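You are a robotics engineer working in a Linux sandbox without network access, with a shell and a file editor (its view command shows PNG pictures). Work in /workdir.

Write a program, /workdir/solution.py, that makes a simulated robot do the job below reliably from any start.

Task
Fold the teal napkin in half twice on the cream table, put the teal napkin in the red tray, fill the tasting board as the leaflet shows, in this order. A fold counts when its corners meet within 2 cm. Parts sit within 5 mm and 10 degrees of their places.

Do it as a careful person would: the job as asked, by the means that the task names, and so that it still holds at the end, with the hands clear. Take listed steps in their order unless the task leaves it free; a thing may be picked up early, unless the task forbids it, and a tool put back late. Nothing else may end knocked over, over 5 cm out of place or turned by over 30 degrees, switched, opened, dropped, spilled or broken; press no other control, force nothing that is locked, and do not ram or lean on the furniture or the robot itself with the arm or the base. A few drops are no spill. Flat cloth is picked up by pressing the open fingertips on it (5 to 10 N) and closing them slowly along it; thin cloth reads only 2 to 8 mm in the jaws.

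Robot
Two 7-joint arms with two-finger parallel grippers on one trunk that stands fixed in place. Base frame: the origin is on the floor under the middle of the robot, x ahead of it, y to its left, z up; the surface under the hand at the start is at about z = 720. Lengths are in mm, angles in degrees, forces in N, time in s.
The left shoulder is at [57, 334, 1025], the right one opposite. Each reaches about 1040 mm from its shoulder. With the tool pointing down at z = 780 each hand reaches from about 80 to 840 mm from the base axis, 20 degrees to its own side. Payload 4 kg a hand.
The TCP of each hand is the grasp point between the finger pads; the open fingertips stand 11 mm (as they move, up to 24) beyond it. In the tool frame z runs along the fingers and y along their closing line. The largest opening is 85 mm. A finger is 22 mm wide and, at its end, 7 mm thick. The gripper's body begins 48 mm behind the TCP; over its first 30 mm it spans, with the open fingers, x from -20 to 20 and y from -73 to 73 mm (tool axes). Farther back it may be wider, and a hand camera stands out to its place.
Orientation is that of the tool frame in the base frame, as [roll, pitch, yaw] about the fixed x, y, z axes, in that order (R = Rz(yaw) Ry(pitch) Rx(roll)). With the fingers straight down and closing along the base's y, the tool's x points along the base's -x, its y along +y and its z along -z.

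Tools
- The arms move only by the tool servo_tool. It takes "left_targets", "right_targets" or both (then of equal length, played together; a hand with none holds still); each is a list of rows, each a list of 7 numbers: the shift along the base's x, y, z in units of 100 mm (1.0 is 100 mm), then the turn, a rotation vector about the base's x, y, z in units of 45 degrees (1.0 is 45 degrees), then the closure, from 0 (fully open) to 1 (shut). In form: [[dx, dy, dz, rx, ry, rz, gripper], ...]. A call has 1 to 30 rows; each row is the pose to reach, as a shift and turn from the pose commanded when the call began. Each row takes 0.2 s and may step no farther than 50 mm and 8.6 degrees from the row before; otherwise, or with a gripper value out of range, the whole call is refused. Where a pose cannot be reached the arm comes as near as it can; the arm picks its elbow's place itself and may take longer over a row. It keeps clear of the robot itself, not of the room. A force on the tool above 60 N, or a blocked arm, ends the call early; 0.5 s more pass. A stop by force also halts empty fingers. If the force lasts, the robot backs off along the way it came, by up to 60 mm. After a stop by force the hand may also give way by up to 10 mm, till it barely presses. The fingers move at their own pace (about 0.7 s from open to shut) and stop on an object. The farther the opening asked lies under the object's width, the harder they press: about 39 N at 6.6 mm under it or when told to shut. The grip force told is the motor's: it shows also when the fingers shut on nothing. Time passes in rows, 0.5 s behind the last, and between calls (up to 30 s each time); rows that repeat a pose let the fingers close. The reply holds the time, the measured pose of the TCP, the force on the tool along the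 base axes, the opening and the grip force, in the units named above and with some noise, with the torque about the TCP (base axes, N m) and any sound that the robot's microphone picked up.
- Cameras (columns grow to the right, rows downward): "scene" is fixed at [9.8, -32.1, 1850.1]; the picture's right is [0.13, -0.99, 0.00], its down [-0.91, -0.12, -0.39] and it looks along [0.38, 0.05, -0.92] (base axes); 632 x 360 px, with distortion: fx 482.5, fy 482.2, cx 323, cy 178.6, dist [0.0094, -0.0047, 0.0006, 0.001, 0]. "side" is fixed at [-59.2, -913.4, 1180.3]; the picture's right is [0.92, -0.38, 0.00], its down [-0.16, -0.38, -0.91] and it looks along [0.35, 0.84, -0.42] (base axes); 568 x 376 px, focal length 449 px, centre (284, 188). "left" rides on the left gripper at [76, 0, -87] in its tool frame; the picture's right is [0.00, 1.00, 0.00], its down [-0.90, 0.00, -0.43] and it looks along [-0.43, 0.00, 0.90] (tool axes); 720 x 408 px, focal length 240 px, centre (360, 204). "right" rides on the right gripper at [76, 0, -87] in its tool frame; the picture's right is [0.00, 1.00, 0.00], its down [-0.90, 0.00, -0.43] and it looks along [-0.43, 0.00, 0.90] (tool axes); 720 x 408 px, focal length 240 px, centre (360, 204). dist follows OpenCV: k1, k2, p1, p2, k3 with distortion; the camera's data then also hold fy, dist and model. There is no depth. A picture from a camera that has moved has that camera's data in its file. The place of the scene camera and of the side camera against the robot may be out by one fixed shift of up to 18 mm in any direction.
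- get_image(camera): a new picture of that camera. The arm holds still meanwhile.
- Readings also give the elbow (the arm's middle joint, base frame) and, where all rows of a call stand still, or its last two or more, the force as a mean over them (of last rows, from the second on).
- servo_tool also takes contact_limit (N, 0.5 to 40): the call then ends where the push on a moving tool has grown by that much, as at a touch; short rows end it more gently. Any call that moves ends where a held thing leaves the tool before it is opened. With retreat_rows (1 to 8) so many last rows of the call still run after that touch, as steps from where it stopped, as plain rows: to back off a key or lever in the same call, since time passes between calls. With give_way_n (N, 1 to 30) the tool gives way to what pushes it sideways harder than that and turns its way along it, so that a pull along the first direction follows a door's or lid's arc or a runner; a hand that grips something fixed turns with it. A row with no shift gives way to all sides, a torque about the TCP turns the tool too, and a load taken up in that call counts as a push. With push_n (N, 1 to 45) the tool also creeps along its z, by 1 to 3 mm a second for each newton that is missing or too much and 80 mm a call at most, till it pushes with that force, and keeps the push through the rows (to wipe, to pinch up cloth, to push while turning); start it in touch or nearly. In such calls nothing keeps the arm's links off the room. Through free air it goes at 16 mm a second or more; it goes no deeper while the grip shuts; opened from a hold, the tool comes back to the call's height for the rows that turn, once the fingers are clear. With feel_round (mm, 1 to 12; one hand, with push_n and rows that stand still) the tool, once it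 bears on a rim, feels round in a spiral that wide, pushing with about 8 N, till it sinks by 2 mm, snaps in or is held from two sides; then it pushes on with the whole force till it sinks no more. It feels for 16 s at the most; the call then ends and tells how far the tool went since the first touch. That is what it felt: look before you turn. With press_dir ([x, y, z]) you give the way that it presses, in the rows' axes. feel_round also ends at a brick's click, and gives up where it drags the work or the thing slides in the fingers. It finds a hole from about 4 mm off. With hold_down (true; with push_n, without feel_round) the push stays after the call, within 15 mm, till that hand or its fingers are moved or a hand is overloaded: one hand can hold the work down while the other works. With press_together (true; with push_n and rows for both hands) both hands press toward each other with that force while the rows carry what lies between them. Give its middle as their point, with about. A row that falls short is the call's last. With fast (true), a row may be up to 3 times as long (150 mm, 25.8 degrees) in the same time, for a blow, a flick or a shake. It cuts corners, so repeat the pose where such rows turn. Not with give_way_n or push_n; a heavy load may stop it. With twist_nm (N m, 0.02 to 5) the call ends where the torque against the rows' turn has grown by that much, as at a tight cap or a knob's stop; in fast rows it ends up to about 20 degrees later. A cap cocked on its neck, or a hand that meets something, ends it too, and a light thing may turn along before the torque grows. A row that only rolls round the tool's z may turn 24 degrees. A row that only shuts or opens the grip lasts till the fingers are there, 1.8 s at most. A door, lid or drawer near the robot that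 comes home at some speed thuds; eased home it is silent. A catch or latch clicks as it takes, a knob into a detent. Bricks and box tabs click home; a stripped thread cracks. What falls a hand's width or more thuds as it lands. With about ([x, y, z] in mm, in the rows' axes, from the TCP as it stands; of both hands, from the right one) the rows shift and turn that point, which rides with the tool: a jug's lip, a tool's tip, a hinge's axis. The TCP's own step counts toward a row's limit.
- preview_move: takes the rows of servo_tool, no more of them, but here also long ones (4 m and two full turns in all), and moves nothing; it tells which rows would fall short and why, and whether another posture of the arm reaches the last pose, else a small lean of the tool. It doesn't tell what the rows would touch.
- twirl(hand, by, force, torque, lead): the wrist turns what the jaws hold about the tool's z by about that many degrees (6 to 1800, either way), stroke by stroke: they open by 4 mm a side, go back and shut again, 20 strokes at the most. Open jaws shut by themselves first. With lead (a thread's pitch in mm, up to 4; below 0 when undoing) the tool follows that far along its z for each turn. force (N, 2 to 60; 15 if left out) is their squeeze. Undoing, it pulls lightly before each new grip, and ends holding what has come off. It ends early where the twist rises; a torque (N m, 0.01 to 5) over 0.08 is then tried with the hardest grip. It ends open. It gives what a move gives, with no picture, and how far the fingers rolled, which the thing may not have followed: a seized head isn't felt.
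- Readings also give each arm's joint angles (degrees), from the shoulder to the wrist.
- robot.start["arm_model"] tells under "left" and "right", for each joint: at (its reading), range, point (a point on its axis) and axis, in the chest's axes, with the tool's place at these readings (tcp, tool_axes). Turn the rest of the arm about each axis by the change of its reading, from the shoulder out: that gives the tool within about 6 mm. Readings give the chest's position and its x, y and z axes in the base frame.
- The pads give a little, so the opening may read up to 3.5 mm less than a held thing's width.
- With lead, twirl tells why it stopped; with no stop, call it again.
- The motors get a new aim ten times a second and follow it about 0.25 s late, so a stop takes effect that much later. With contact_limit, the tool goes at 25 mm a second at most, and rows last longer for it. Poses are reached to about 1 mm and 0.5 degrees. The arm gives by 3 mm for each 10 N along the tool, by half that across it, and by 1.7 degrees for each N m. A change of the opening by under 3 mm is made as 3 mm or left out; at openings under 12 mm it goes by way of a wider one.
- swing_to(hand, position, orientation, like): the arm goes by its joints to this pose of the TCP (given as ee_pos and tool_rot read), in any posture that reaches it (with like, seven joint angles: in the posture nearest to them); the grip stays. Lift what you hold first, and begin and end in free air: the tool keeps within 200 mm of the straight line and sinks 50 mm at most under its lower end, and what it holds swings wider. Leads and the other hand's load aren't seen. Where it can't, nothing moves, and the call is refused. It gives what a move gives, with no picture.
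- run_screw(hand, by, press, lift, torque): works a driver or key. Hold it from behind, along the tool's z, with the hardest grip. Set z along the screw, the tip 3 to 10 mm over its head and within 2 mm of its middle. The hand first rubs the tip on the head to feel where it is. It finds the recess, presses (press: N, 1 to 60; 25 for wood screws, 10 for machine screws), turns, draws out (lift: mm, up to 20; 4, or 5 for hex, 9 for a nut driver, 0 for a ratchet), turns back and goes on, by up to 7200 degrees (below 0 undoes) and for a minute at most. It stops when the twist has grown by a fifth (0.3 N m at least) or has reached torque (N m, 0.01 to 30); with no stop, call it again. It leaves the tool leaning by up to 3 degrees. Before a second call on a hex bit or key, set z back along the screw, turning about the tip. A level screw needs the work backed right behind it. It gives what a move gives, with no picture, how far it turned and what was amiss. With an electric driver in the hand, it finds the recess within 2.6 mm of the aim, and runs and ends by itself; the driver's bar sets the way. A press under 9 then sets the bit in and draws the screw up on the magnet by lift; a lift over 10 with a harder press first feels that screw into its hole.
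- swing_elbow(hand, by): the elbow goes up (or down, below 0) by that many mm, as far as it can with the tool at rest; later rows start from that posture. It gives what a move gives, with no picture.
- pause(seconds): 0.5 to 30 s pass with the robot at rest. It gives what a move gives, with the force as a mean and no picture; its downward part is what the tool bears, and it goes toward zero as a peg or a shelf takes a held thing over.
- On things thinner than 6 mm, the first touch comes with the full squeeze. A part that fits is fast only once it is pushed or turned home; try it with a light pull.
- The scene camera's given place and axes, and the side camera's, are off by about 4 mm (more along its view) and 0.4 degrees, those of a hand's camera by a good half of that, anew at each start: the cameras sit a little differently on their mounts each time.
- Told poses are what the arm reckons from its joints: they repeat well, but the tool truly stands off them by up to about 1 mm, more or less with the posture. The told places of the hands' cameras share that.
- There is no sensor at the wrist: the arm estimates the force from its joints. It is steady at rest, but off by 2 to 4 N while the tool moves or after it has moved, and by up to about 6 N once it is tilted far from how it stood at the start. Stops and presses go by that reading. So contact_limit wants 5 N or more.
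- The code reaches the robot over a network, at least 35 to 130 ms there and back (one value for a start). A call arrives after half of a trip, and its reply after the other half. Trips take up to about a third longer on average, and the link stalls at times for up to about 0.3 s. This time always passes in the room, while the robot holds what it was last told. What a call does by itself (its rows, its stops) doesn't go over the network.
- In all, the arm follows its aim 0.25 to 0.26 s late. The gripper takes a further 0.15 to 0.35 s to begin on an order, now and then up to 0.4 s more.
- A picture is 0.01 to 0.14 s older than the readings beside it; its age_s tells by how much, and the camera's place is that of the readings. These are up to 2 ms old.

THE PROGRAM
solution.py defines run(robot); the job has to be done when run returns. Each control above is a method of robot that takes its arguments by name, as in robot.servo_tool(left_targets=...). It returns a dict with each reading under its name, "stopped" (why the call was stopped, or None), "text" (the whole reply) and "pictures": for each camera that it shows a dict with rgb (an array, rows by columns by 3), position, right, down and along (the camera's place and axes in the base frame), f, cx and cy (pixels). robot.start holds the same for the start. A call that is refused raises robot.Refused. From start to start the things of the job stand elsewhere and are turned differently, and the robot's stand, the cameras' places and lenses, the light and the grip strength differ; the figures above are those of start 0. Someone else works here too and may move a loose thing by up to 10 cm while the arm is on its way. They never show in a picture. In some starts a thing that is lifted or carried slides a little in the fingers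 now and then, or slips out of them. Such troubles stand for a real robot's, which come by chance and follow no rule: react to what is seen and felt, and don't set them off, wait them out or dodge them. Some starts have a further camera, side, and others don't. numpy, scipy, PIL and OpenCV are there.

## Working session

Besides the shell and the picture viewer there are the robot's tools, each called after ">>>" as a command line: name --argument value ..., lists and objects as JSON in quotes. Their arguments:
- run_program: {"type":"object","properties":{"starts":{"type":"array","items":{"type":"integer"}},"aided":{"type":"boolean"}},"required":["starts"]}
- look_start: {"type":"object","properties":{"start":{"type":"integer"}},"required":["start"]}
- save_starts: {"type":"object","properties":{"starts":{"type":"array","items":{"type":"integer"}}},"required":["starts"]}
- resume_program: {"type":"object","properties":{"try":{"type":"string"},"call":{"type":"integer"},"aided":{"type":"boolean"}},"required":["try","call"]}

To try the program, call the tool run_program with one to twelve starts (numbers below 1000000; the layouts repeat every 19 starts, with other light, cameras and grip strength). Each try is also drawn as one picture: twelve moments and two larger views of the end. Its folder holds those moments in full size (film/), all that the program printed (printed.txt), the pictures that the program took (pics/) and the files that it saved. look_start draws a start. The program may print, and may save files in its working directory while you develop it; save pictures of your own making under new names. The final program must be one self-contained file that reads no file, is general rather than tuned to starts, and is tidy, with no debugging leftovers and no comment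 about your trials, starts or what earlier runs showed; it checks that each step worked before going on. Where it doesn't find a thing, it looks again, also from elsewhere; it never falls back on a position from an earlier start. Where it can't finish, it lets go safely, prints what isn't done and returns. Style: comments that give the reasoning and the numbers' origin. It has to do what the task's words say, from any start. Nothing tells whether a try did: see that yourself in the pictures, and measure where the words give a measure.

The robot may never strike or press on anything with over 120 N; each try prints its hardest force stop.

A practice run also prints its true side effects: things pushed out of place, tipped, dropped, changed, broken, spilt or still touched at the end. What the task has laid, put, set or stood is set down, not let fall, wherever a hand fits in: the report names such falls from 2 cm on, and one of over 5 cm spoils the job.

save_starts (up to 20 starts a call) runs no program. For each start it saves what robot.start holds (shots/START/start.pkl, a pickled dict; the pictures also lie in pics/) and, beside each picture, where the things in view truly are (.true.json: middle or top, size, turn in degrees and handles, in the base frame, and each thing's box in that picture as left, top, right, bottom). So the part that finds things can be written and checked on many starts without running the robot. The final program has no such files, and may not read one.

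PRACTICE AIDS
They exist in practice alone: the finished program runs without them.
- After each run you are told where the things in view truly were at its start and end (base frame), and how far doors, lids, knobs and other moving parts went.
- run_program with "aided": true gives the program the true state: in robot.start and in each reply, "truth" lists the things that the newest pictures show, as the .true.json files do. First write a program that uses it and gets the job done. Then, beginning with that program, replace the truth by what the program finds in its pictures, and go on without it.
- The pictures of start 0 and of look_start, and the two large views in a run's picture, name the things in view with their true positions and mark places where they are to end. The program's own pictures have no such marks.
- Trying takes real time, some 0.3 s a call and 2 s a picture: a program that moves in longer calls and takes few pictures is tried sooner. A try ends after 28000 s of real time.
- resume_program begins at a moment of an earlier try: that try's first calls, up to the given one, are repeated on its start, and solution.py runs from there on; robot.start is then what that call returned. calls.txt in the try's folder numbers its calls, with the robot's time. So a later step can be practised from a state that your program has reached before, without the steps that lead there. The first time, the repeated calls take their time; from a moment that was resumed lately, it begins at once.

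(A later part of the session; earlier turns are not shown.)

```bash
cd /workdir && cat src/a_motion.py src/b_room.py
```

```text
from collections import namedtuple
from functools import cached_property, partial

import cv2
import numpy as np
from scipy import ndimage, optimize
from scipy.spatial.transform import Rotation

HANDS = ("left", "right")
OTHER = {"left": "right", "right": "left"}
UP = np.array([0.0, 0.0, 1.0])
FULL_OPEN = 85.0
HAND_CAMERA = np.array([76.0, 0.0, -87.0])   # in the tool's axes


class GiveUp(Exception):
    """A step that cannot be finished; the message says why."""


class Setback(GiveUp):
    """A step that went wrong, but may work when it is tried afresh."""


# ---------------------------------------------------------------- geometry

def unit(v):
    v = np.asarray(v, float)
    return v / max(np.linalg.norm(v), 1e-9)


def norm(v):
    return float(np.linalg.norm(v))


def heading(degrees):
    return np.array([np.cos(np.radians(degrees)), np.sin(np.radians(degrees))])


def bearing(v):
    return float(np.degrees(np.arctan2(v[1], v[0])))


def perp(v):
    return np.array([-v[1], v[0]])


def wrap(angle, period=360.0):
    return (angle + period / 2) % period - period / 2


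def at(xy, z):
    return np.array([xy[0], xy[1], z], float)


def tip_reach(opening):
    """How far the fingertips stand beyond the TCP: 11 mm open, 24 mm shut, on the arc of a 57 mm link."""
    return np.sqrt(57.15 ** 2 - (opening / 2 - 5.5) ** 2) - 32.55


# ------------------------------------------------------------------ motion

class Pose:
    """A hand's aim: TCP, yaw about the vertical, lean and jaw opening.

    At yaw 0 the fingers point down and close along y, and the hand camera looks along +x. The yaw is not wrapped,
    since the last joint is not endless. `lean` is the level direction in which the fingers point, times the
    degrees by which they do so.
    """

    def __init__(self, p, yaw, lean=(0.0, 0.0), opening=FULL_OPEN):
        self.p, self.yaw, self.opening = np.array(p, float), float(yaw), float(opening)
        self.lean = np.array(lean, float)

    def but(self, **changes):
        return Pose(**{**vars(self), **changes})

    def shifted(self, by):
        return self.but(p=self.p + by)

    def turned(self, by):
        """Turned about the vertical, so that what the hand holds upright stays so."""
        return self.but(yaw=self.yaw + by, lean=norm(self.lean) * heading(bearing(self.lean) + by))

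    def towards(self, other, t):
        return Pose(**{k: v + t * (getattr(other, k) - v) for k, v in vars(self).items()})

    @property
    def axes(self):
        tilt = Rotation.from_rotvec([self.lean[1], -self.lean[0], 0.0], degrees=True)
        return (tilt * Rotation.from_euler("z", self.yaw, degrees=True)).as_matrix() @ np.diag([-1.0, 1.0, -1.0])


class Arms:
    """The robot's tools in terms of absolute poses."""

    SHOULDER = {"left": np.array([57.0, 334.0, 1025.0]), "right": np.array([57.0, -334.0, 1025.0])}
    WRIST_BACK = 310.0    # TCP to wrist joint, from the arm model
    WRIST_RANGE = (280.0, 715.0)   # shoulder to wrist joint: 260 mm folded up and 734 mm stretched, less margins

    def __init__(self, robot):
        self.robot, self.reply = robot, robot.start
        self.yaw, self.opening = {}, {}
        self.lens = {hand: np.zeros(3) for hand in HANDS}   # how far each camera sits off its told place, in its axes
        for hand in HANDS:
            self.unwrap_yaw(hand)
            self.opening[hand] = min(self.width(hand), FULL_OPEN) if self.squeeze(hand) < 10 else 0.0

    def width(self, hand):
        return self.reply[hand + "_grip_width"]

    def squeeze(self, hand):
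        return self.reply[hand + "_finger_force"]

    def force(self, hand):
        return np.array(self.reply.get(hand + "_mean force", self.reply[hand + "_wrist_force"]), float)

    def pose(self, hand):
        """The measured pose, with the opening that was last asked for."""
        axes = Rotation.from_euler("xyz", self.reply[hand + "_tool_rot"], degrees=True).as_matrix()
        lean = unit(axes[:2, 2]) * np.degrees(np.arccos(np.clip(-axes[2, 2], -1, 1)))
        turn = Pose(np.zeros(3), 0.0, lean).axes.T @ axes
        yaw = self.yaw[hand] + wrap(-bearing(turn[:2, 0]) - self.yaw[hand])
        return Pose(self.reply[hand + "_ee_pos"], yaw, lean, self.opening[hand])

    def overreach(self, hand, pose):
        """The vector by which the wrist would have to lie beyond its range."""
        arm = pose.p - self.WRIST_BACK * pose.axes[:, 2] - self.SHOULDER[hand]
        return unit(arm) * (norm(arm) - np.clip(norm(arm), *self.WRIST_RANGE))

    def reaches(self, hand, pose):
        return not self.overreach(hand, pose).any()

    def middle_yaw(self, hand, place):
        """The yaw at which the last joint is in the middle of its range: the camera then faces the shoulder."""
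        return bearing(place[:2] - self.SHOULDER[hand][:2]) + (180.0 if hand == "left" else -180.0)

    def unwrap_yaw(self, hand):
        joint = self.reply[hand + "_joint angles"][6]
        middle = self.middle_yaw(hand, np.array(self.reply[hand + "_ee_pos"]))
        self.yaw[hand] = middle - joint if hand == "left" else middle + joint

    def allowed_yaw(self, hand, place, yaw, period=360.0, near=None):
        """Of the yaws that equal `yaw` up to `period`, the one nearest to `near` that the last joint has room for."""
        middle = self.middle_yaw(hand, place)
        near = self.yaw[hand] if near is None else near
        options = middle + wrap(yaw - middle, period) + period * np.arange(-180 // period - 1, 180 // period + 2)
        return float(min(options, key=lambda y: abs(y - near) + 100 * max(abs(y - middle) - 160, 0)))

    def call(self, tool, **arguments):
        try:
            self.reply = getattr(self.robot, tool)(**arguments)
        except self.robot.Refused as why:
            raise Setback(f"the robot refused a move: {why}") from None
        return self.reply

    def picture(self, hand):
        return View(self.robot.get_image(camera=hand)["pictures"][hand], self.width(hand), self.lens[hand])

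    def play(self, rows, **options):
        """Plays one pose per row for each hand in `rows`; returns why it was stopped, or None."""
        base = {hand: self.pose(hand) for hand in rows}
        count = len(next(iter(rows.values())))
        first = 0
        while first < count:
            # A call takes 30 rows, and its turns must stay under half a revolution to be unambiguous.
            last = first + 1
            while last < min(first + 30, count) and all(abs(rows[h][last].yaw - base[h].yaw) < 150 for h in rows):
                last += 1
            targets = {}
            for hand, poses in rows.items():
                targets[hand + "_targets"] = [self._row(base[hand], pose) for pose in poses[first:last]]
                base[hand] = poses[last - 1]
                self.yaw[hand], self.opening[hand] = base[hand].yaw, base[hand].opening
            stopped = self.call("servo_tool", **targets, **options)["stopped"]
            if stopped:
                return stopped
            if not options and any(norm(self.pose(hand).p - base[hand].p) > 12 for hand in rows):
                return "the arm fell short of its aim"
            first = last
        return None

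    @staticmethod
    def _row(base, pose):
        turn = Rotation.from_matrix(pose.axes @ base.axes.T).as_rotvec(degrees=True)
        closure = np.clip(1 - pose.opening / FULL_OPEN, 0, 1)
        return [float(v) for v in (*(pose.p - base.p) / 100, *turn / 45, closure)]

    def move(self, ways, step=40.0, rest=0, **options):
        """Moves each hand in `ways` through its poses in straight lines, `step` mm a row, then rests some rows."""
        ways = {hand: way if isinstance(way, list) else [way] for hand, way in ways.items()}
        now = {hand: self.pose(hand) for hand in ways}
        rows = {hand: [] for hand in ways}
        for goals in zip(*ways.values()):
            goals = dict(zip(ways, goals))
            count = 1
            for hand, goal in goals.items():
                turn = np.hypot(goal.yaw - now[hand].yaw, norm(goal.lean - now[hand].lean))
                count = max(count, int(np.ceil(norm(goal.p - now[hand].p) / step)), int(np.ceil(turn / 7.5)))
            for hand, goal in goals.items():
                rows[hand] += [now[hand].towards(goal, (i + 1) / count) for i in range(count)]
            now = goals
        return self.play({hand: poses + poses[-1:] * rest for hand, poses in rows.items()}, **options)


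# ------------------------------------------------------------------ vision

# Each colour's middle and spread in `tint`, as red less green, blue less green, and green.
COLOURS = {
    "table": ((0.0, -0.02, -0.1), (0.05, 0.07, 0.6)),
    "white": ((-0.04, 0.17, -0.1), (0.06, 0.1, 0.5)),
    "wood": ((0.26, -0.24, -0.6), (0.14, 0.15, 0.9)),
    "red": ((0.9, 0.07, -0.9), (0.33, 0.25, 0.9)),
    "vanilla": ((0.0, -0.06, 0.0), (0.05, 0.09, 0.4)),
    "strawberry": ((0.3, 0.19, -0.25), (0.17, 0.1, 0.5)),
    "chocolate": ((0.24, -0.03, -1.05), (0.15, 0.1, 0.5)),
    "number": ((0.45, -0.65, -0.4), (0.22, 0.35, 0.6)),
    "wafer": ((0.2, -0.4, -0.5), (0.15, 0.22, 1.0)),
    "spoon": ((-0.8, 0.12, -0.3), (0.45, 0.3, 0.9)),
}


class View:
    """A picture with its camera: goes between pixels and places in the base frame."""

    def __init__(self, picture, opening=None, shift=(0.0, 0.0, 0.0)):
        self.rgb, self.opening, self.shades = np.asarray(picture["rgb"], np.uint8), opening, {}
        self.axes = np.array([picture["right"], picture["down"], picture["along"]], float)
        self.position = np.array(picture["position"], float) + shift @ self.axes
        self.matrix = np.array([[picture["f"], 0, picture["cx"]],
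                                [0, picture.get("fy", picture["f"]), picture["cy"]], [0, 0, 1]], float)
        # cx and cy count from the picture's corner, array indices from the middle of the first pixel.
        self.matrix[:2, 2] -= 0.5
        self.dist = np.array(picture.get("dist", np.zeros(5)), float)

    def pixels(self, points):
        local = (np.asarray(points, float) - self.position) @ self.axes.T
        depth = np.maximum(local[..., 2], 1e-3)
        x, y = np.clip(local[..., 0] / depth, -3, 3), np.clip(local[..., 1] / depth, -3, 3)
        k1, k2, p1, p2, k3 = self.dist
        r2 = x * x + y * y
        radial = 1 + r2 * (k1 + r2 * (k2 + r2 * k3))
        x, y = x * radial + 2 * p1 * x * y + p2 * (r2 + 2 * x * x), y * radial + p1 * (r2 + 2 * y * y) + 2 * p2 * x * y
        return np.stack([self.matrix[0, 2] + self.matrix[0, 0] * x, self.matrix[1, 2] + self.matrix[1, 1] * y], -1)

    def rays(self, pixels):
        pixels = np.asarray(pixels, float)
        flat = cv2.undistortPoints(pixels.reshape(-1, 1, 2), self.matrix, self.dist).reshape(pixels.shape)
        return np.concatenate([flat, np.ones_like(flat[..., :1])], -1) @ self.axes

    def on_plane(self, pixels, z):
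        """The x and y at which the pixels' rays meet the level plane at height z."""
        rays = self.rays(pixels)
        return self.position[:2] + rays[..., :2] * ((z - self.position[2]) / np.minimum(rays[..., 2:], -1e-3))

    def sample(self, points, image=None):
        """The picture (or an image of its size) at an array of places; 0 outside it."""
        where = self.pixels(points).astype(np.float32)
        return cv2.remap(self.rgb if image is None else image, where[..., 0], where[..., 1], cv2.INTER_LINEAR)

    @cached_property
    def clear(self):
        """1 where the picture shows the room, 0 where a hand camera sees its own fingers."""
        rows, columns = np.indices(self.rgb.shape[:2])
        if self.opening is None:
            return np.ones(rows.shape, np.float32)
        # The fingertips are 120 mm from the lens, so 2 px to the mm; their links slope away down the picture.
        aside = np.abs(columns - self.matrix[0, 2]) - self.opening
        tips = 222 + 15 * (self.opening / FULL_OPEN) ** 3
        fingers = (aside > -10) & (rows > tips + 0.5 * np.maximum(aside - 45, 0))
        return (~fingers & (rows < 365)).astype(np.float32)

    @cached_property
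    def logs(self):
        """Log of red, green and blue: differences of these do not change with the brightness."""
        return np.log(cv2.GaussianBlur(self.rgb.astype(np.float32), (0, 0), 0.7) + 8)

    @cached_property
    def tint(self):
        """`logs` less those of the table, which takes out the light's and the camera's colour cast."""
        logs = self.logs[::6, ::6]
        places = self.on_plane(6.0 * np.moveaxis(np.indices(logs.shape[:2])[::-1], 0, -1), TABLE)
        red, blue = logs[..., 0] - logs[..., 1], logs[..., 2] - logs[..., 1]
        cream = (self.clear[::6, ::6] > 0) & (logs[..., 1] > np.log(70)) & (np.abs(red - 0.08) < 0.2) & (blue > -0.55)
        cream &= (np.abs(places[..., 0] - 540) < 270) & (np.abs(places[..., 1]) < 550)
        return self.logs - (np.median(logs[cream], axis=0) if cream.sum() > 30 else np.float32([5.25, 5.2, 5.0]))

    @cached_property
    def teal(self):
        """About 0.85 on teal things and 0.25 in their sheen; 0.1 on grey ones, 0 on the table."""
        return self.tint @ np.array([-1, 0.5, 0.5], np.float32)

    def shade(self, name):
        """How well, from 0 to 1, each pixel fits a colour, an "edge" or a small "dark" spot, or does "not"."""
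        if name not in self.shades:
            green = self.tint[..., 1]
            if name.startswith("not "):
                fit = 1 - self.shade(name[4:])
            elif name == "dark":
                disc = cv2.getStructuringElement(cv2.MORPH_ELLIPSE, (25, 25))
                fit = cv2.morphologyEx(green, cv2.MORPH_BLACKHAT, disc) / 0.5 - 0.2
            elif name == "edge":
                smooth = cv2.GaussianBlur(self.tint, (0, 0), 1.0)
                fit = cv2.morphologyEx(smooth, cv2.MORPH_GRADIENT, np.ones((3, 3))).max(-1) / 0.09 - 0.35
            else:
                middle, spread = np.float32(COLOURS[name])
                colour = np.stack([self.tint[..., 0] - green, self.tint[..., 2] - green, green], -1)
                fit = 2 - np.sum(((colour - middle) / spread) ** 2, axis=-1)
            self.shades[name] = np.clip(fit, 0, 1) * self.clear
        return self.shades[name]

    def hole(self, mouth, radius, within=6.0):
        """Where the dark hole lies that is expected at the place `mouth`; None if there is none."""
        steps = np.arange(-within - radius - 3, within + radius + 3.1, 0.2)
        patch = mouth + np.stack(np.meshgrid(steps, steps, [0.0], indexing="ij"), -1)[:, :, 0]
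        light, clear = self.sample(patch, self.logs[..., 0]), self.sample(patch, self.clear)
        reach = round((radius + 2.5) / 0.2)
        distance = 0.2 * np.hypot(*np.mgrid[-reach:reach + 1, -reach:reach + 1])
        inside, around = distance < radius, (distance >= radius) & (distance < radius + 2.5)
        # One side of a hole's wall is lit. Cutting off the deepest black keeps the other side from pulling the fit over.
        light = np.maximum(light, np.percentile(light, 60) - 0.6)
        contrast = cv2.matchTemplate(light, np.float32(around / around.sum() - inside / inside.sum()), cv2.TM_CCORR)
        contrast[cv2.matchTemplate(clear, np.float32(inside / inside.sum()), cv2.TM_CCORR) < 0.99] = 0
        best = np.unravel_index(np.argmax(contrast), contrast.shape)
        found = patch[best[0] + reach, best[1] + reach]
        dbg.contrast = contrast.max()  #D
        return found if contrast.max() > 0.15 and norm(found - mouth) < within else None

    def peg_end(self, foot, radius):
        """Where a held peg ends that is expected to end at the place `foot`, before bare table; None if nowhere."""
        # Cast on the level of its end, the peg is a band that runs away from the camera.
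        towards, steps = unit((self.position - foot)[:2]), np.arange(-18, 18, 0.2)
        patch = foot[:2] + steps[:, None, None] * towards + steps[None, :, None] * perp(towards)
        tint = self.sample(np.dstack([patch, np.full(patch.shape[:2], foot[2])]), self.tint)
        hue = tint[..., ::2] - tint[..., 1:2]
        band = (np.linalg.norm(hue - np.median(hue, axis=(0, 1)), axis=-1) > 0.15) & (np.abs(steps) < 9)
        last = np.argmax(0.2 * band.sum(1) < 2.6)
        if last < 10:
            return None
        end = band[max(last - 35, 0):last].sum(0)
        dbg.band = 0.2 * end.sum() / 35  #D
        return at(foot[:2] + (steps[last] - radius) * towards + (end @ steps) / end.sum() * perp(towards), foot[2])

    def covered_by(self, box, slanted=False):
        """The pixels that a box takes up; a slanted one is a wedge that rises along its first axis."""
        foot = box.corners()
        points = [at(p, TABLE) for p in foot] + [at(p, TABLE + box.height) for p in (foot[1:3] if slanted else foot)]
        points = np.array([a + t * (b - a) for a in points for b in points for t in np.linspace(0, 0.5, 6)])
        points = points[(points - self.position) @ self.axes[2] > 20]
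        mask = np.zeros(self.rgb.shape[:2], np.uint8)
        if len(points) > 2:
            cv2.fillConvexPoly(mask, cv2.convexHull(self.pixels(points).astype(np.int32)), 1)
        return mask > 0


# -------------------------------------------------------------------- room

TABLE = 720.0        # height of the table top
TIP = 24.0           # fingertips beyond the TCP at openings under 40 mm
FLAVOURS = ("vanilla", "strawberry", "chocolate")   # the leaflet's order, from left to right


class Box:
    """An upright prism on the table: a turned rectangle, its outline grown by `radius`, `height` mm tall."""

    def __init__(self, centre, yaw, size, height, radius=0.0):
        self.centre, self.yaw, self.size = np.array(centre[:2], float), float(yaw), np.array(size, float)
        self.height, self.radius = height, radius

    @property
    def axes(self):
        return np.array([heading(self.yaw), heading(self.yaw + 90)])

    def place(self, local):
        return self.centre + np.asarray(local, float) @ self.axes

    def local(self, xy):
        return (np.asarray(xy, float)[..., :2] - self.centre) @ self.axes.T

    def corners(self):
        return self.place(np.array([[-1, -1], [1, -1], [1, 1], [-1, 1]]) * self.size / 2)

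    def distance(self, points):
        """From places (x, y) to the footprint, below 0 inside it; from places (x, y, z) to the solid."""
        points = np.asarray(points, float)
        over = np.abs(self.local(points)) - self.size / 2
        flat = np.linalg.norm(np.maximum(over, 0), axis=-1) + np.minimum(over.max(-1), 0) - self.radius
        if points.shape[-1] == 2:
            return flat
        above = points[..., 2] - TABLE - self.height
        return np.where(above > 0, np.hypot(np.maximum(flat, 0), above), np.maximum(flat, above))


def hand_balls(pose):
    """Balls (centres, radii) that enclose a hand, with its camera and wrist."""
    half, reach = pose.opening / 2, tip_reach(pose.opening)
    balls = [(0, 0, z, 48) for z in (-100, -150, -200, -250, -310)]
    balls += [(76, 0, -87, 27), (55, 25, -195, 36), (55, -25, -195, 36), (-55, 0, -140, 25)]
    for side in (1, -1):
        balls += [(x, side * (half + 3.5), reach - z, 5) for x in (-6, 6) for z in (5, 15, 25)]
        balls += [(0, side * (half + 12), reach - 45, 15), (0, side * (0.5 * half + 33), reach - 65, 17),
                  (0, side * (0.2 * half + 46), -68, 20)]
    balls = np.array(balls, float)
    return pose.p + balls[:, :3] @ pose.axes.T, balls[:, 3]


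def hands_gap(one, other):
    (p, r), (q, s) = hand_balls(one), hand_balls(other)
    return float(np.min(np.linalg.norm(p[:, None] - q, axis=2) - r[:, None] - s))


class Room:
    """What is known to stand on the table."""

    def __init__(self):
        self.table = None
        self.things = {}            # name: Box
        self.slots = dict(SLOTS)    # the pegs that are still in the rack

    @property
    def near_edge(self):
        """The x of the table's edge on the robot's side."""
        return self.table.corners()[0, 0]

    def solids(self, without=()):
        solids = []
        for name, box in self.things.items():
            if name == "leaflet":
                # It leans back, so it is taken as a flight of steps.
                for i in range(8):
                    step = Box(box.place([box.size[0] * i / 16, 0]), box.yaw, box.size * [1 - i / 8, 1], 0)
                    step.height = box.height * (i + 1) / 8
                    solids.append(step)
            elif name not in without:
                solids.append(box)
        return solids

    def gap(self, points, without=()):
        return np.min([np.full(np.shape(points)[:-1], 999.0)] + [box.distance(points) for box in self.solids(without)], axis=0)

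    def hand_gap(self, pose, without=()):
        centres, radii = hand_balls(pose)
        wall = self.table.corners()[1, 0] - centres[:, 0]
        return float(np.min(np.minimum(self.gap(centres, without), wall) - radii))


class Job:
    """The arms, the room, and the moves that need both."""

    def __init__(self, arms, room):
        self.arms, self.room = arms, room
        self.loads = {}   # for a hand that carries a part: how far that hangs below the TCP, and its radius

    def leaning(self, hand, point, beyond, yaw, opening, level=False):
        """The pose that has `point` on its axis, `beyond` mm past the TCP, and leans only as far as reach needs.

        With `level` it leans about the closing line alone, so that both fingertips stay equally high.
        """
        way = unit(self.arms.overreach(hand, Pose(point + beyond * UP, yaw))[:2])
        if level:
            way = heading(yaw) * np.sign(heading(yaw) @ way)
        for degrees in range(0, 46, 3):
            pose = Pose(point, yaw, way * degrees, opening)
            pose.p = point - beyond * pose.axes[:, 2]
            if self.arms.reaches(hand, pose):
                break
        return pose

    def fingertips_at(self, hand, point, yaw, opening, level=False):
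        return self.leaning(hand, point, TIP, yaw, opening, level)

    def in_reach(self, hand, pose):
        """The pose, leaning about its fingertips if the arm could not reach it otherwise."""
        if self.arms.reaches(hand, pose):
            return pose
        return self.fingertips_at(hand, pose.p + TIP * pose.axes[:, 2], pose.yaw, pose.opening)

    def camera_over(self, hand, xy, height, yaw):
        """A pose whose camera is `height` above the table and has xy in the middle of what the fingers leave free."""
        # The camera is 76 mm to the side of the TCP and 87 mm above it; that middle is 9 degrees off the tool's axis.
        return self.leaning(hand, at(xy + (76 - 0.15 * height) * heading(yaw), TABLE), height - 87, yaw, FULL_OPEN)

    def gap(self, hand, pose, without=()):
        """A pose's clearance from the room and, less a margin, from the other hand."""
        return min(self.room.hand_gap(pose, without), hands_gap(pose, self.arms.pose(OTHER[hand])) - 20)

    def travel(self, hand, goal, without=()):
        """Goes up, across and down to `goal`, high enough for the hand and for its load."""
        now, (below, load_radius) = self.arms.pose(hand), self.loads.get(hand, (0.0, 0.0))
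        if hand in self.loads:
            goal = goal.but(opening=now.opening)
        start, end = now.but(p=at(now.p, 0), opening=goal.opening), goal.but(p=at(goal.p, 0))
        way = [start.towards(end, t) for t in np.linspace(0, 1, 25)]
        centres, radii = map(np.concatenate, zip(*map(hand_balls, way)))
        centres = np.concatenate([centres, [pose.p - below * UP for pose in way]])
        radii = np.concatenate([radii, np.full(len(way), load_radius)])
        height = max(now.p[2], goal.p[2])
        while height < 1080 and np.min(self.room.gap(centres + height * UP, without) - radii) < 15:
            height += 10
        start, end = (pose.shifted(height * UP) for pose in (start, end))
        start, end = (pose.shifted(-self.arms.overreach(hand, pose)) for pose in (start, end))
        self.go({hand: [start, end, goal]}, step=32 if hand in self.loads else 45)

    def go(self, ways, **options):
        stopped = self.arms.move(ways, **options)
        if stopped:
            raise Setback(stopped)

    @staticmethod
    def retry(action, recover, times=3):
        for attempt in range(times):
            try:
                if attempt:
                    recover()
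                return action()
            except Setback as why:
                dbg.log('SETBACK', why)  #D
                reason = str(why)
        raise GiveUp(reason)

    def lift(self, hand):
        """Takes a hand straight up, out of whatever it was at; unless it has a load, it opens a little first."""
        now = self.arms.pose(hand)
        if hand not in self.loads:
            now.opening = min(max(self.arms.width(hand) + 15, now.opening), FULL_OPEN)
            self.arms.move({hand: now}, rest=2)
        if now.p[2] < TABLE + 180:
            self.arms.move({hand: now.shifted(70 * UP)}, step=20)

    def straighten(self, hand):
        """Brings an arm that is in free air to its usual posture, with the elbow up."""
        side = 1 if hand == "left" else -1
        self.arms.call("swing_to", hand=hand, position=[340, side * 400 - 70, 1050], orientation=[180, 0, -90 * side],
                       like=[0, 20, -10, 90, 5, 70, 80])
        self.arms.unwrap_yaw(hand)

    def view(self, hand, xy, height, yaw):
        self.travel(hand, self.camera_over(hand, xy, height, yaw))
        return self.arms.picture(hand)

    def park(self, hand):
        """Takes a hand up and to its own side, out of the other arm's way and of its camera's view."""
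        side = 1 if hand == "left" else -1
        goal = Pose([340, side * 400 - 70, 1050], side * 90)
        if norm(self.arms.pose(hand).p - goal.p) > 20:
            self.travel(hand, goal)
```

```bash
cd /workdir && cat src/e_cloth.py src/d_outline.py
```

```text
class Cloth:
    """Looks at the napkin, pinches it, and trails it over the table."""

    def __init__(self, job, centre):
        self.job, self.arms, self.room = job, job.arms, job.room
        self.centre = centre   # where the napkin was last seen or laid
        self.body = {}         # for each grip: the bearing in which the cloth leaves it, less the hand's yaw
        self.grip = {}         # for each grip on a corner: its depth and opening

    def outline(self, hand, z=TABLE + 1):
        return Outline(self.arms.picture(hand), self.room, z)

    def look(self, height=480.0, yaw=-90.0, z=TABLE + 1):
        """The whole outline, from the right hand's camera."""
        self.job.park("left")
        for attempt in range(4):
            outline = Outline(self.job.view("right", self.centre, height + 50 * attempt, yaw), self.room, z)
            if outline.area:
                moved, self.centre = norm(outline.centre - self.centre), outline.centre
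                if outline.whole and (moved < 60 or attempt):
                    break
        if not outline.area:
            raise GiveUp("the napkin is not to be seen")
        dbg.cloth('look', outline)  #D
        return outline

    def pinch_pose(self, hand, xy, ridge, opening=PINCH_OPENING, turn=0.0):
        """The hand's pose for a ridge at xy along the bearing `ridge`, with room to turn by `turn` afterwards.

        It leans, about the closing line, only where it could not reach or would come too near to something.
        """
        options = []
        for half in (0, 180):
            yaw = self.arms.allowed_yaw(hand, xy, ridge + half)
            strain = max(abs(yaw + t - self.arms.middle_yaw(hand, xy)) for t in (0, turn))
            for lean in range(-36, 37, 3):
                pose = Pose(at(xy, TABLE + 11 * np.sin(np.radians(abs(lean)))), yaw, lean * heading(yaw), opening)
                pose.p -= tip_reach(opening) * pose.axes[:, 2]
                if self.arms.reaches(hand, pose) and self.job.gap(hand, pose) > 2:
                    cost = max(strain - 120, 0) + 3 * max(12 - self.job.gap(hand, pose), 0) + abs(lean)
                    options.append((cost + 0.03 * abs(yaw - self.arms.yaw[hand]), pose))
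        if not options:
            raise Setback("no hand can get at the napkin there")
        return min(options, key=lambda option: option[0])[1]

    def touch(self, hand, pose):
        """Sets the fingertips down on the cloth; gives the pose in which they bear on it."""
        self.job.go({hand: pose.shifted(9 * UP)}, step=30)
        self.arms.move({hand: pose.shifted(-8 * UP)}, step=4, contact_limit=5)
        return self.arms.pose(hand)

    def press(self, rows):
        self.arms.play(rows, push_n=PINCH_FORCE, press_dir=[0, 0, -1])

    def pinch(self, hand, pose, body):
        """Presses the open fingertips on the cloth and shuts them slowly along it; tells whether they hold a ridge."""
        now = self.touch(hand, pose)
        self.press({hand: [now.but(opening=pose.opening * part) for part in (1, 0.85, 0.7, 0.5, 0.3, 0.15, 0, 0)]})
        self.job.go({hand: self.arms.pose(hand).shifted(6 * UP)}, step=3)
        self.body[hand] = body - pose.yaw
        dbg.log('  pinch', hand, now.p, round(now.yaw), now.lean.round(), 'op', pose.opening, 'w', self.arms.width(hand), self.arms.squeeze(hand))  #D
        if self.arms.width(hand) > 1.05:   # two layers read 1.5 to 2 mm; less is only a fringe
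            return True
        self.job.go({hand: [self.arms.pose(hand).but(opening=pose.opening), pose.shifted(40 * UP)]}, step=15)
        return False

    def pinch_at(self, hand, pose, body):
        """Pinches at a place on a hem, a little deeper in and wider each time that it fails."""
        for attempt in range(3):
            if self.pinch(hand, pose.shifted(at(3 * attempt * heading(body), 0)).but(opening=pose.opening + 5 * attempt), body):
                return
        raise Setback("the fingers shut on no cloth")

    def pinch_layers(self, grips, layers):
        """Pinches flat layers with one hand or with both at once, which raises one straight ridge between them."""
        arms, todo = self.arms, dict(grips)
        for attempt in range(3):
            self.job.go({hand: [pose.shifted(9 * UP), pose.shifted(3 * UP)] for hand, pose in todo.items()}, step=30)
            self.press({hand: [arms.pose(hand).but(opening=pose.opening * min(part, 1)) for part in np.linspace(4 / 3, 0, 13)]
                        for hand, pose in todo.items()})
            dbg.log('  pinched', dbg.ws())  #D
            # Jaws that have stopped on a wad stay weak; it unrolls when they ease off and shut again.
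            for ease in (6, 10, 14):
                loose = [hand for hand in todo if arms.width(hand) > 2 * LAYER * layers + 1.2 or arms.squeeze(hand) < 15]
                if loose:
                    self.press({hand: [arms.pose(hand).but(opening=o) for o in (arms.width(hand) + ease, 0)] for hand in loose})
                    dbg.log('    again', dbg.ws())  #D
            todo = {hand: pose.but(opening=min(pose.opening + 7, FULL_OPEN)) for hand, pose in todo.items()
                    if arms.width(hand) < 2 * LAYER * min(layers, 2) - 0.55}
            if not todo:
                return
            self.press({hand: [arms.pose(hand).but(opening=o) for o in np.linspace(12, pose.opening - 9, 5)] for hand, pose in todo.items()})
            self.job.go({hand: arms.pose(hand).shifted(14 * UP) for hand in todo})
        raise Setback("the fingers do not get all layers of the napkin")

    def take_corner(self, hand, corner, grip=FREE_CORNER, turn=0.0):
        """Finds a corner again from close by and pinches a ridge along its bisector, which leaves no crease in a hem."""
        for depth, opening in (grip, FREE_CORNER, np.add(FREE_CORNER, (6, 10))):
            pose = self.pinch_pose(hand, corner.p + depth * corner.inward, bearing(corner.inward), opening, turn)
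            self.job.travel(hand, pose.shifted(100 * UP))
            corner = self.outline(hand).corner_near(corner.p, 30)
            if corner is None:
                raise Setback("the napkin's corner is no longer where it was")
            body, self.grip[hand] = bearing(corner.inward), (depth, opening)
            if self.pinch(hand, self.pinch_pose(hand, corner.p + depth * corner.inward, body, opening, turn), body):
                return
        raise Setback("the fingers shut on no cloth")

    def iron(self, hand, pose, opening=PINCH_OPENING + 14):
        """A pinch in reverse: opening under pressure, the fingertips draw a ridge or a crease flat."""
        now = self.touch(hand, pose.but(opening=0.0))
        self.press({hand: [now.but(opening=opening * part) for part in (0, 0.2, 0.4, 0.6, 0.8, 1, 1, 1)]})
        now = self.arms.pose(hand)
        self.job.go({hand: [now.shifted(10 * UP), now.shifted(50 * UP)]}, step=14)

    def holds(self, hand):
        """Empty jaws shut to nothing."""
        return self.arms.opening[hand] < 1 and self.arms.width(hand) > 0.45

    def tips(self, hand):
        pose = self.arms.pose(hand)
        return pose.p + TIP * pose.axes[:, 2]

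    def carry(self, ways, **options):
        stopped = self.arms.move(ways, **options)
        if stopped or not all(self.holds(hand) for hand in ways):
            raise Setback(stopped or "the napkin slipped from the fingers")

    def held_at(self, hand, point, body):
        """The pose with the fingertips at `point` and the cloth leaving them along the bearing `body`."""
        middle = self.arms.middle_yaw(hand, point)
        yaw = np.clip(self.arms.allowed_yaw(hand, point, body - self.body[hand]), middle - 155, middle + 155)
        return self.job.fingertips_at(hand, point, yaw, 0.0)

    def over_table(self, longest, shortest, low):
        """A course for `trail` that lays cloth of a length between the two given down on the table.

        The lower end first brushes the table over a shallow ramp, which turns it backwards; then the hands sink a
        little less than they advance, which keeps the cloth taut.
        """
        run = 15 + 1.1 * (shortest - 46 - low)
        return [(run + 2 * (longest - shortest + 48), longest + 8), (run, shortest - 40), (15, low + 6), (0, low)]

    def over_edge(self, length, x, low):
        """A course for `trail` that dips the cloth beyond the table's near edge and draws it over that edge up to x.

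        The table is too slippery to turn back a tip that touches down pointing forwards, but the edge always does.
        """
        edge = self.room.near_edge
        dip = x - max(edge - 40, (edge + STAND[0]) / 2)
        return [(dip, length + STAND[1] - TABLE + 20), (dip, length - 75), (x - edge - 45, 85), (15, low + 12), (0, low)]

    def trail(self, ends, way, course):
        """Lifts the napkin until it hangs free, then lays it down behind hands that go along `way`.

        `ends` holds each hand's last pose; `course` lists how far back from there, and how high, the fingertips are.
        """
        arms, hands = self.arms, list(ends)
        last = {hand: pose.p + TIP * pose.axes[:, 2] for hand, pose in ends.items()}

        def pose(hand, point, like):
            return self.job.in_reach(hand, like.but(p=point - TIP * like.axes[:, 2]))

        def on_course(hand, back, height):
            return pose(hand, at(last[hand][:2] - back * way, max(TABLE + height, last[hand][2])), ends[hand].but(lean=upright[hand]))

        # Up over the cloth's own middle, so that it sweeps nothing; then across, two hands swinging round each other.
        upright = {hand: end.lean * (abs(unit(end.lean) @ way) < 0.5) for hand, end in ends.items()}
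        now = {hand: self.tips(hand) for hand in hands}
        first = {hand: last[hand][:2] - course[0][0] * way for hand in hands}
        here, there = (np.mean([points[hand][:2] for hand in hands], axis=0) for points in (now, first))
        over, top = (here + self.centre) / 2, TABLE + course[0][1] + 20
        ways = {}
        for hand in hands:
            start, arm, final = arms.pose(hand), now[hand][:2] - here, first[hand] - there
            ways[hand] = [start.shifted(25 * UP), pose(hand, at(over + arm, max(top, now[hand][2] + 25)), start)]
            for t in (1 / 3, 2 / 3, 1):
                side = heading(bearing(arm) + t * wrap(bearing(final) - bearing(arm))) * (norm(arm) + t * (norm(final) - norm(arm)))
                like = start.towards(ends[hand].but(lean=upright[hand]), t)
                ways[hand].append(pose(hand, at(over + t * (there - over) + side, top), like))
        self.carry({hand: poses[:1] for hand, poses in ways.items()}, step=10)
        self.carry({hand: poses[1:] for hand, poses in ways.items()}, step=30, rest=4)
        dbg.truth('hang', 'scene')  #D
        # Reach may ask for another lean halfway along a leg than at its ends.
        points = [np.array(a) + t * (np.array(b) - a) for a, b in zip(course, course[1:]) for t in (0, 0.5)]
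        self.carry({hand: [on_course(hand, *point) for point in points] + [ends[hand]] for hand in hands}, step=22)
        self.centre = np.mean([point[:2] for point in last.values()], axis=0) - way * course[0][1] / 2

    def let_go(self, wipes):
        """Opens the fingers and wipes each pair away by its vector, which lays the ridge over instead of hooking it."""
        now = {hand: self.arms.pose(hand).but(opening=40.0) for hand in wipes}
        self.arms.move(now, rest=2)
        self.arms.move({hand: [pose.shifted(at(wipes[hand], 0)), pose.shifted(at(1.2 * wipes[hand], 70))]
                        for hand, pose in now.items()}, step=14)

    def floor(self, xy):
        """The lowest height at which opening fingertips stay clear of what stands at xy."""
        return max([TABLE + 6] + [TABLE + box.height + 8 for box in self.room.solids() if box.distance(np.array(xy[:2])) < 40])

    def put_down(self, over):
        """Lets go of whatever the hands still hold; if it hangs, they first lay it down by the place `over`."""
        holding = [hand for hand in HANDS if self.holds(hand)]
        for hand in set(HANDS) - set(holding):
            if self.arms.opening[hand] < 30:
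                self.let_go({hand: np.zeros(2)})
            self.job.park(hand)
        if holding:
            now = {hand: self.tips(hand) for hand in holding}
            if max(point[2] for point in now.values()) > TABLE + 70:
                shift, ways = over - np.mean(list(now.values()), axis=0)[:2], {}
                for hand, point in now.items():
                    end, yaw = point[:2] + shift, self.arms.pose(hand).yaw
                    ways[hand] = [self.job.fingertips_at(hand, p, yaw, 0.0)
                                  for p in (point + 30 * UP, at(end, point[2] + 30), at(end, self.floor(end) + 25))]
                self.arms.move(ways, step=25)
                self.centre = over
            self.let_go({hand: np.zeros(2) for hand in holding})


# ------------------------------------------------------------------ napkin

SIDE = 310.0          # the napkin's edge
STAND = (150.0, 740.0)   # x and z of the front edge of the robot's own stand
PINCH_FORCE = 8.0     # within the 5 to 10 N that pick cloth up
PINCH_OPENING = 46.0  # flat cloth needs this much room between the fingers to buckle into a ridge
HEM_DEPTH = 15.0      # pinch this far in from a hem: half a finger's width and 4 mm
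FREE_CORNER = (33.0, PINCH_OPENING)   # depth along the bisector and opening at which both fingertips stand on cloth
HEAP_CORNER = (18.0, 34.0)            # the same for a corner of the heap, where other layers begin close behind it
LAYER = 0.7           # what each thickness of cloth adds to the reading of the shut jaws


class Corner:
    """A convex corner of an outline, with the direction and straight length of each of its two legs."""

    def __init__(self, p, legs, lengths):
        self.p, self.legs, self.lengths = p, legs, lengths
        self.inward = unit(legs[0] + legs[1])
        self.angle = float(np.degrees(np.arccos(np.clip(legs[0] @ legs[1], -1, 1))))

    def misses(self, xy):
        """By how many degrees the better leg misses a place."""
        way = unit(xy[:2] - self.p)
        return float(np.degrees(np.arccos(np.clip(max(leg @ way for leg in self.legs), -1, 1))))


class Outline:
    """The napkin as seen from above in one picture, taken as lying at height z."""

    def __init__(self, view, room, z=TABLE + 1):
        self.corners, self.points, self.area, self.whole = [], np.zeros((0, 2)), 0.0, False
        seen = view.clear > 0
        if "rack" in room.things:   # the spoons are teal too, and so are their pictures on the leaflet
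            seen &= ~view.covered_by(room.things["rack"]) & ~view.covered_by(room.things["leaflet"], slanted=True)
        # Traced at three times the picture's size, the edge is good to a fraction of a pixel.
        teal = np.where(seen, view.teal - 0.15 * (view.logs[..., 1] < np.log(55)), 0)   # black is noisy
        large = cv2.resize(teal.astype(np.float32), None, fx=3, fy=3, interpolation=cv2.INTER_LINEAR)
        mask = cv2.morphologyEx((large > 0.24).astype(np.uint8), cv2.MORPH_OPEN, np.ones((5, 5)))
        mask = cv2.morphologyEx(mask, cv2.MORPH_CLOSE, np.ones((5, 5)))
        contour = max(cv2.findContours(mask, cv2.RETR_EXTERNAL, cv2.CHAIN_APPROX_NONE)[0], key=cv2.contourArea, default=None)
        if contour is None or cv2.contourArea(contour) < 9 * 250:
            return
        pixels = (contour[:, 0] - 1) / 3
        places = ndimage.gaussian_filter1d(view.on_plane(pixels, z), 1.5, axis=0, mode="wrap")
        # At a spacing of 1 mm an index is a length.
        run = np.concatenate([[0], np.cumsum(np.linalg.norm(np.diff(places, axis=0), axis=1))])
        along = np.arange(0, min(run[-1], 4000))
        self.points = np.stack([np.interp(along, run, places[:, k]) for k in (0, 1)], 1)
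        inside = ndimage.binary_erosion(seen, iterations=3)[tuple(np.round(pixels[:, ::-1]).astype(int).T)]
        self.real = np.interp(along, run, inside) > 0.99   # False where the view ends rather than the napkin
        moments = cv2.moments(self.points.astype(np.float32))
        self.area, self.whole = moments["m00"], bool(self.real.all())
        self.centre = np.array([moments["m10"], moments["m01"]]) / self.area
        self._find_corners()

    def _find_corners(self, leg=20):
        points, count = self.points, len(self.points)
        back, ahead = np.roll(points, leg, 0) - points, np.roll(points, -leg, 0) - points
        winding = np.sign(np.sum(points[:, 0] * np.roll(points[:, 1], -1) - points[:, 1] * np.roll(points[:, 0], -1)))
        cross = winding * (ahead[:, 0] * back[:, 1] - ahead[:, 1] * back[:, 0])
        angle = np.degrees(np.arctan2(cross, np.sum(ahead * back, 1))) % 360
        lowest = ndimage.minimum_filter1d(angle + 1e-6 * np.arange(count), leg + 1, mode="wrap")
        for i in np.flatnonzero((angle < 140) & (angle + 1e-6 * np.arange(count) <= lowest)):
            if not self.real[np.arange(i - leg, i + leg) % count].all():
                continue
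            lines, lengths = [], []
            for way in (1, -1):
                run = points[(i + way * np.arange(min(330, count // 2))) % count]
                length = 20
                while length + 5 < len(run) and self.line(run[4:length + 5])[2] < 1.8 + length / 70:
                    length += 5
                lines.append(self.line(run[4:min(length, 45)]))
                lengths.append(norm(run[min(length, len(run) - 1)] - run[0]))
            (p, u, _), (q, v, _) = lines
            crossing = p + u * ((q - p) @ perp(v)) / (u @ perp(v)) if abs(u @ perp(v)) > 0.2 else points[i]
            self.corners.append(Corner(crossing if norm(crossing - points[i]) < 8 else points[i], (u, v), lengths))

    @staticmethod
    def line(run):
        """Middle, direction and largest deviation of the line through a run of points."""
        middle = run.mean(0)
        way = np.linalg.svd(run - middle, full_matrices=False)[2][0]
        way = way * np.sign(way @ (run[-1] - run[0]))
        return middle, way, float(np.abs((run - middle) @ perp(way)).max())

    def corner_near(self, xy, within):
        near = [c for c in self.corners if norm(c.p - xy) < within]
        return min(near, key=lambda c: norm(c.p - xy) + 0.2 * abs(c.angle - 90), default=None)

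    def rectangle(self):
        """The smallest rectangle round the outline."""
        centre, size, yaw = cv2.minAreaRect(self.points.astype(np.float32))
        return Box(centre, yaw, size, 0)

    def square(self, yaw):
        """If the napkin lies flat, its corners: near right, far right, far left, near left as seen along `yaw`."""
        box = self.rectangle()
        box = Box(box.centre, yaw + wrap(box.yaw - yaw, 90), (SIDE, SIDE), 0)
        corners = [self.corner_near(p, 32) for p in box.corners()]
        if None in corners or not self.whole or self.area < 0.87 * SIDE ** 2:
            return None
        sides = [norm(a.p - b.p) for a, b in zip(corners, corners[1:] + corners[:1])]
        return corners if min(sides) > SIDE - 22 and max(c.angle for c in corners) < 108 else None

    def edge_towards(self, inside, way):
        """Where the ray from a place inside the outline leaves it."""
        offsets = self.points - inside
        on_ray = offsets[(np.abs(offsets @ perp(way)) < 6) & (offsets @ way > 0)]
        return inside + way * np.median(on_ray @ way)
```

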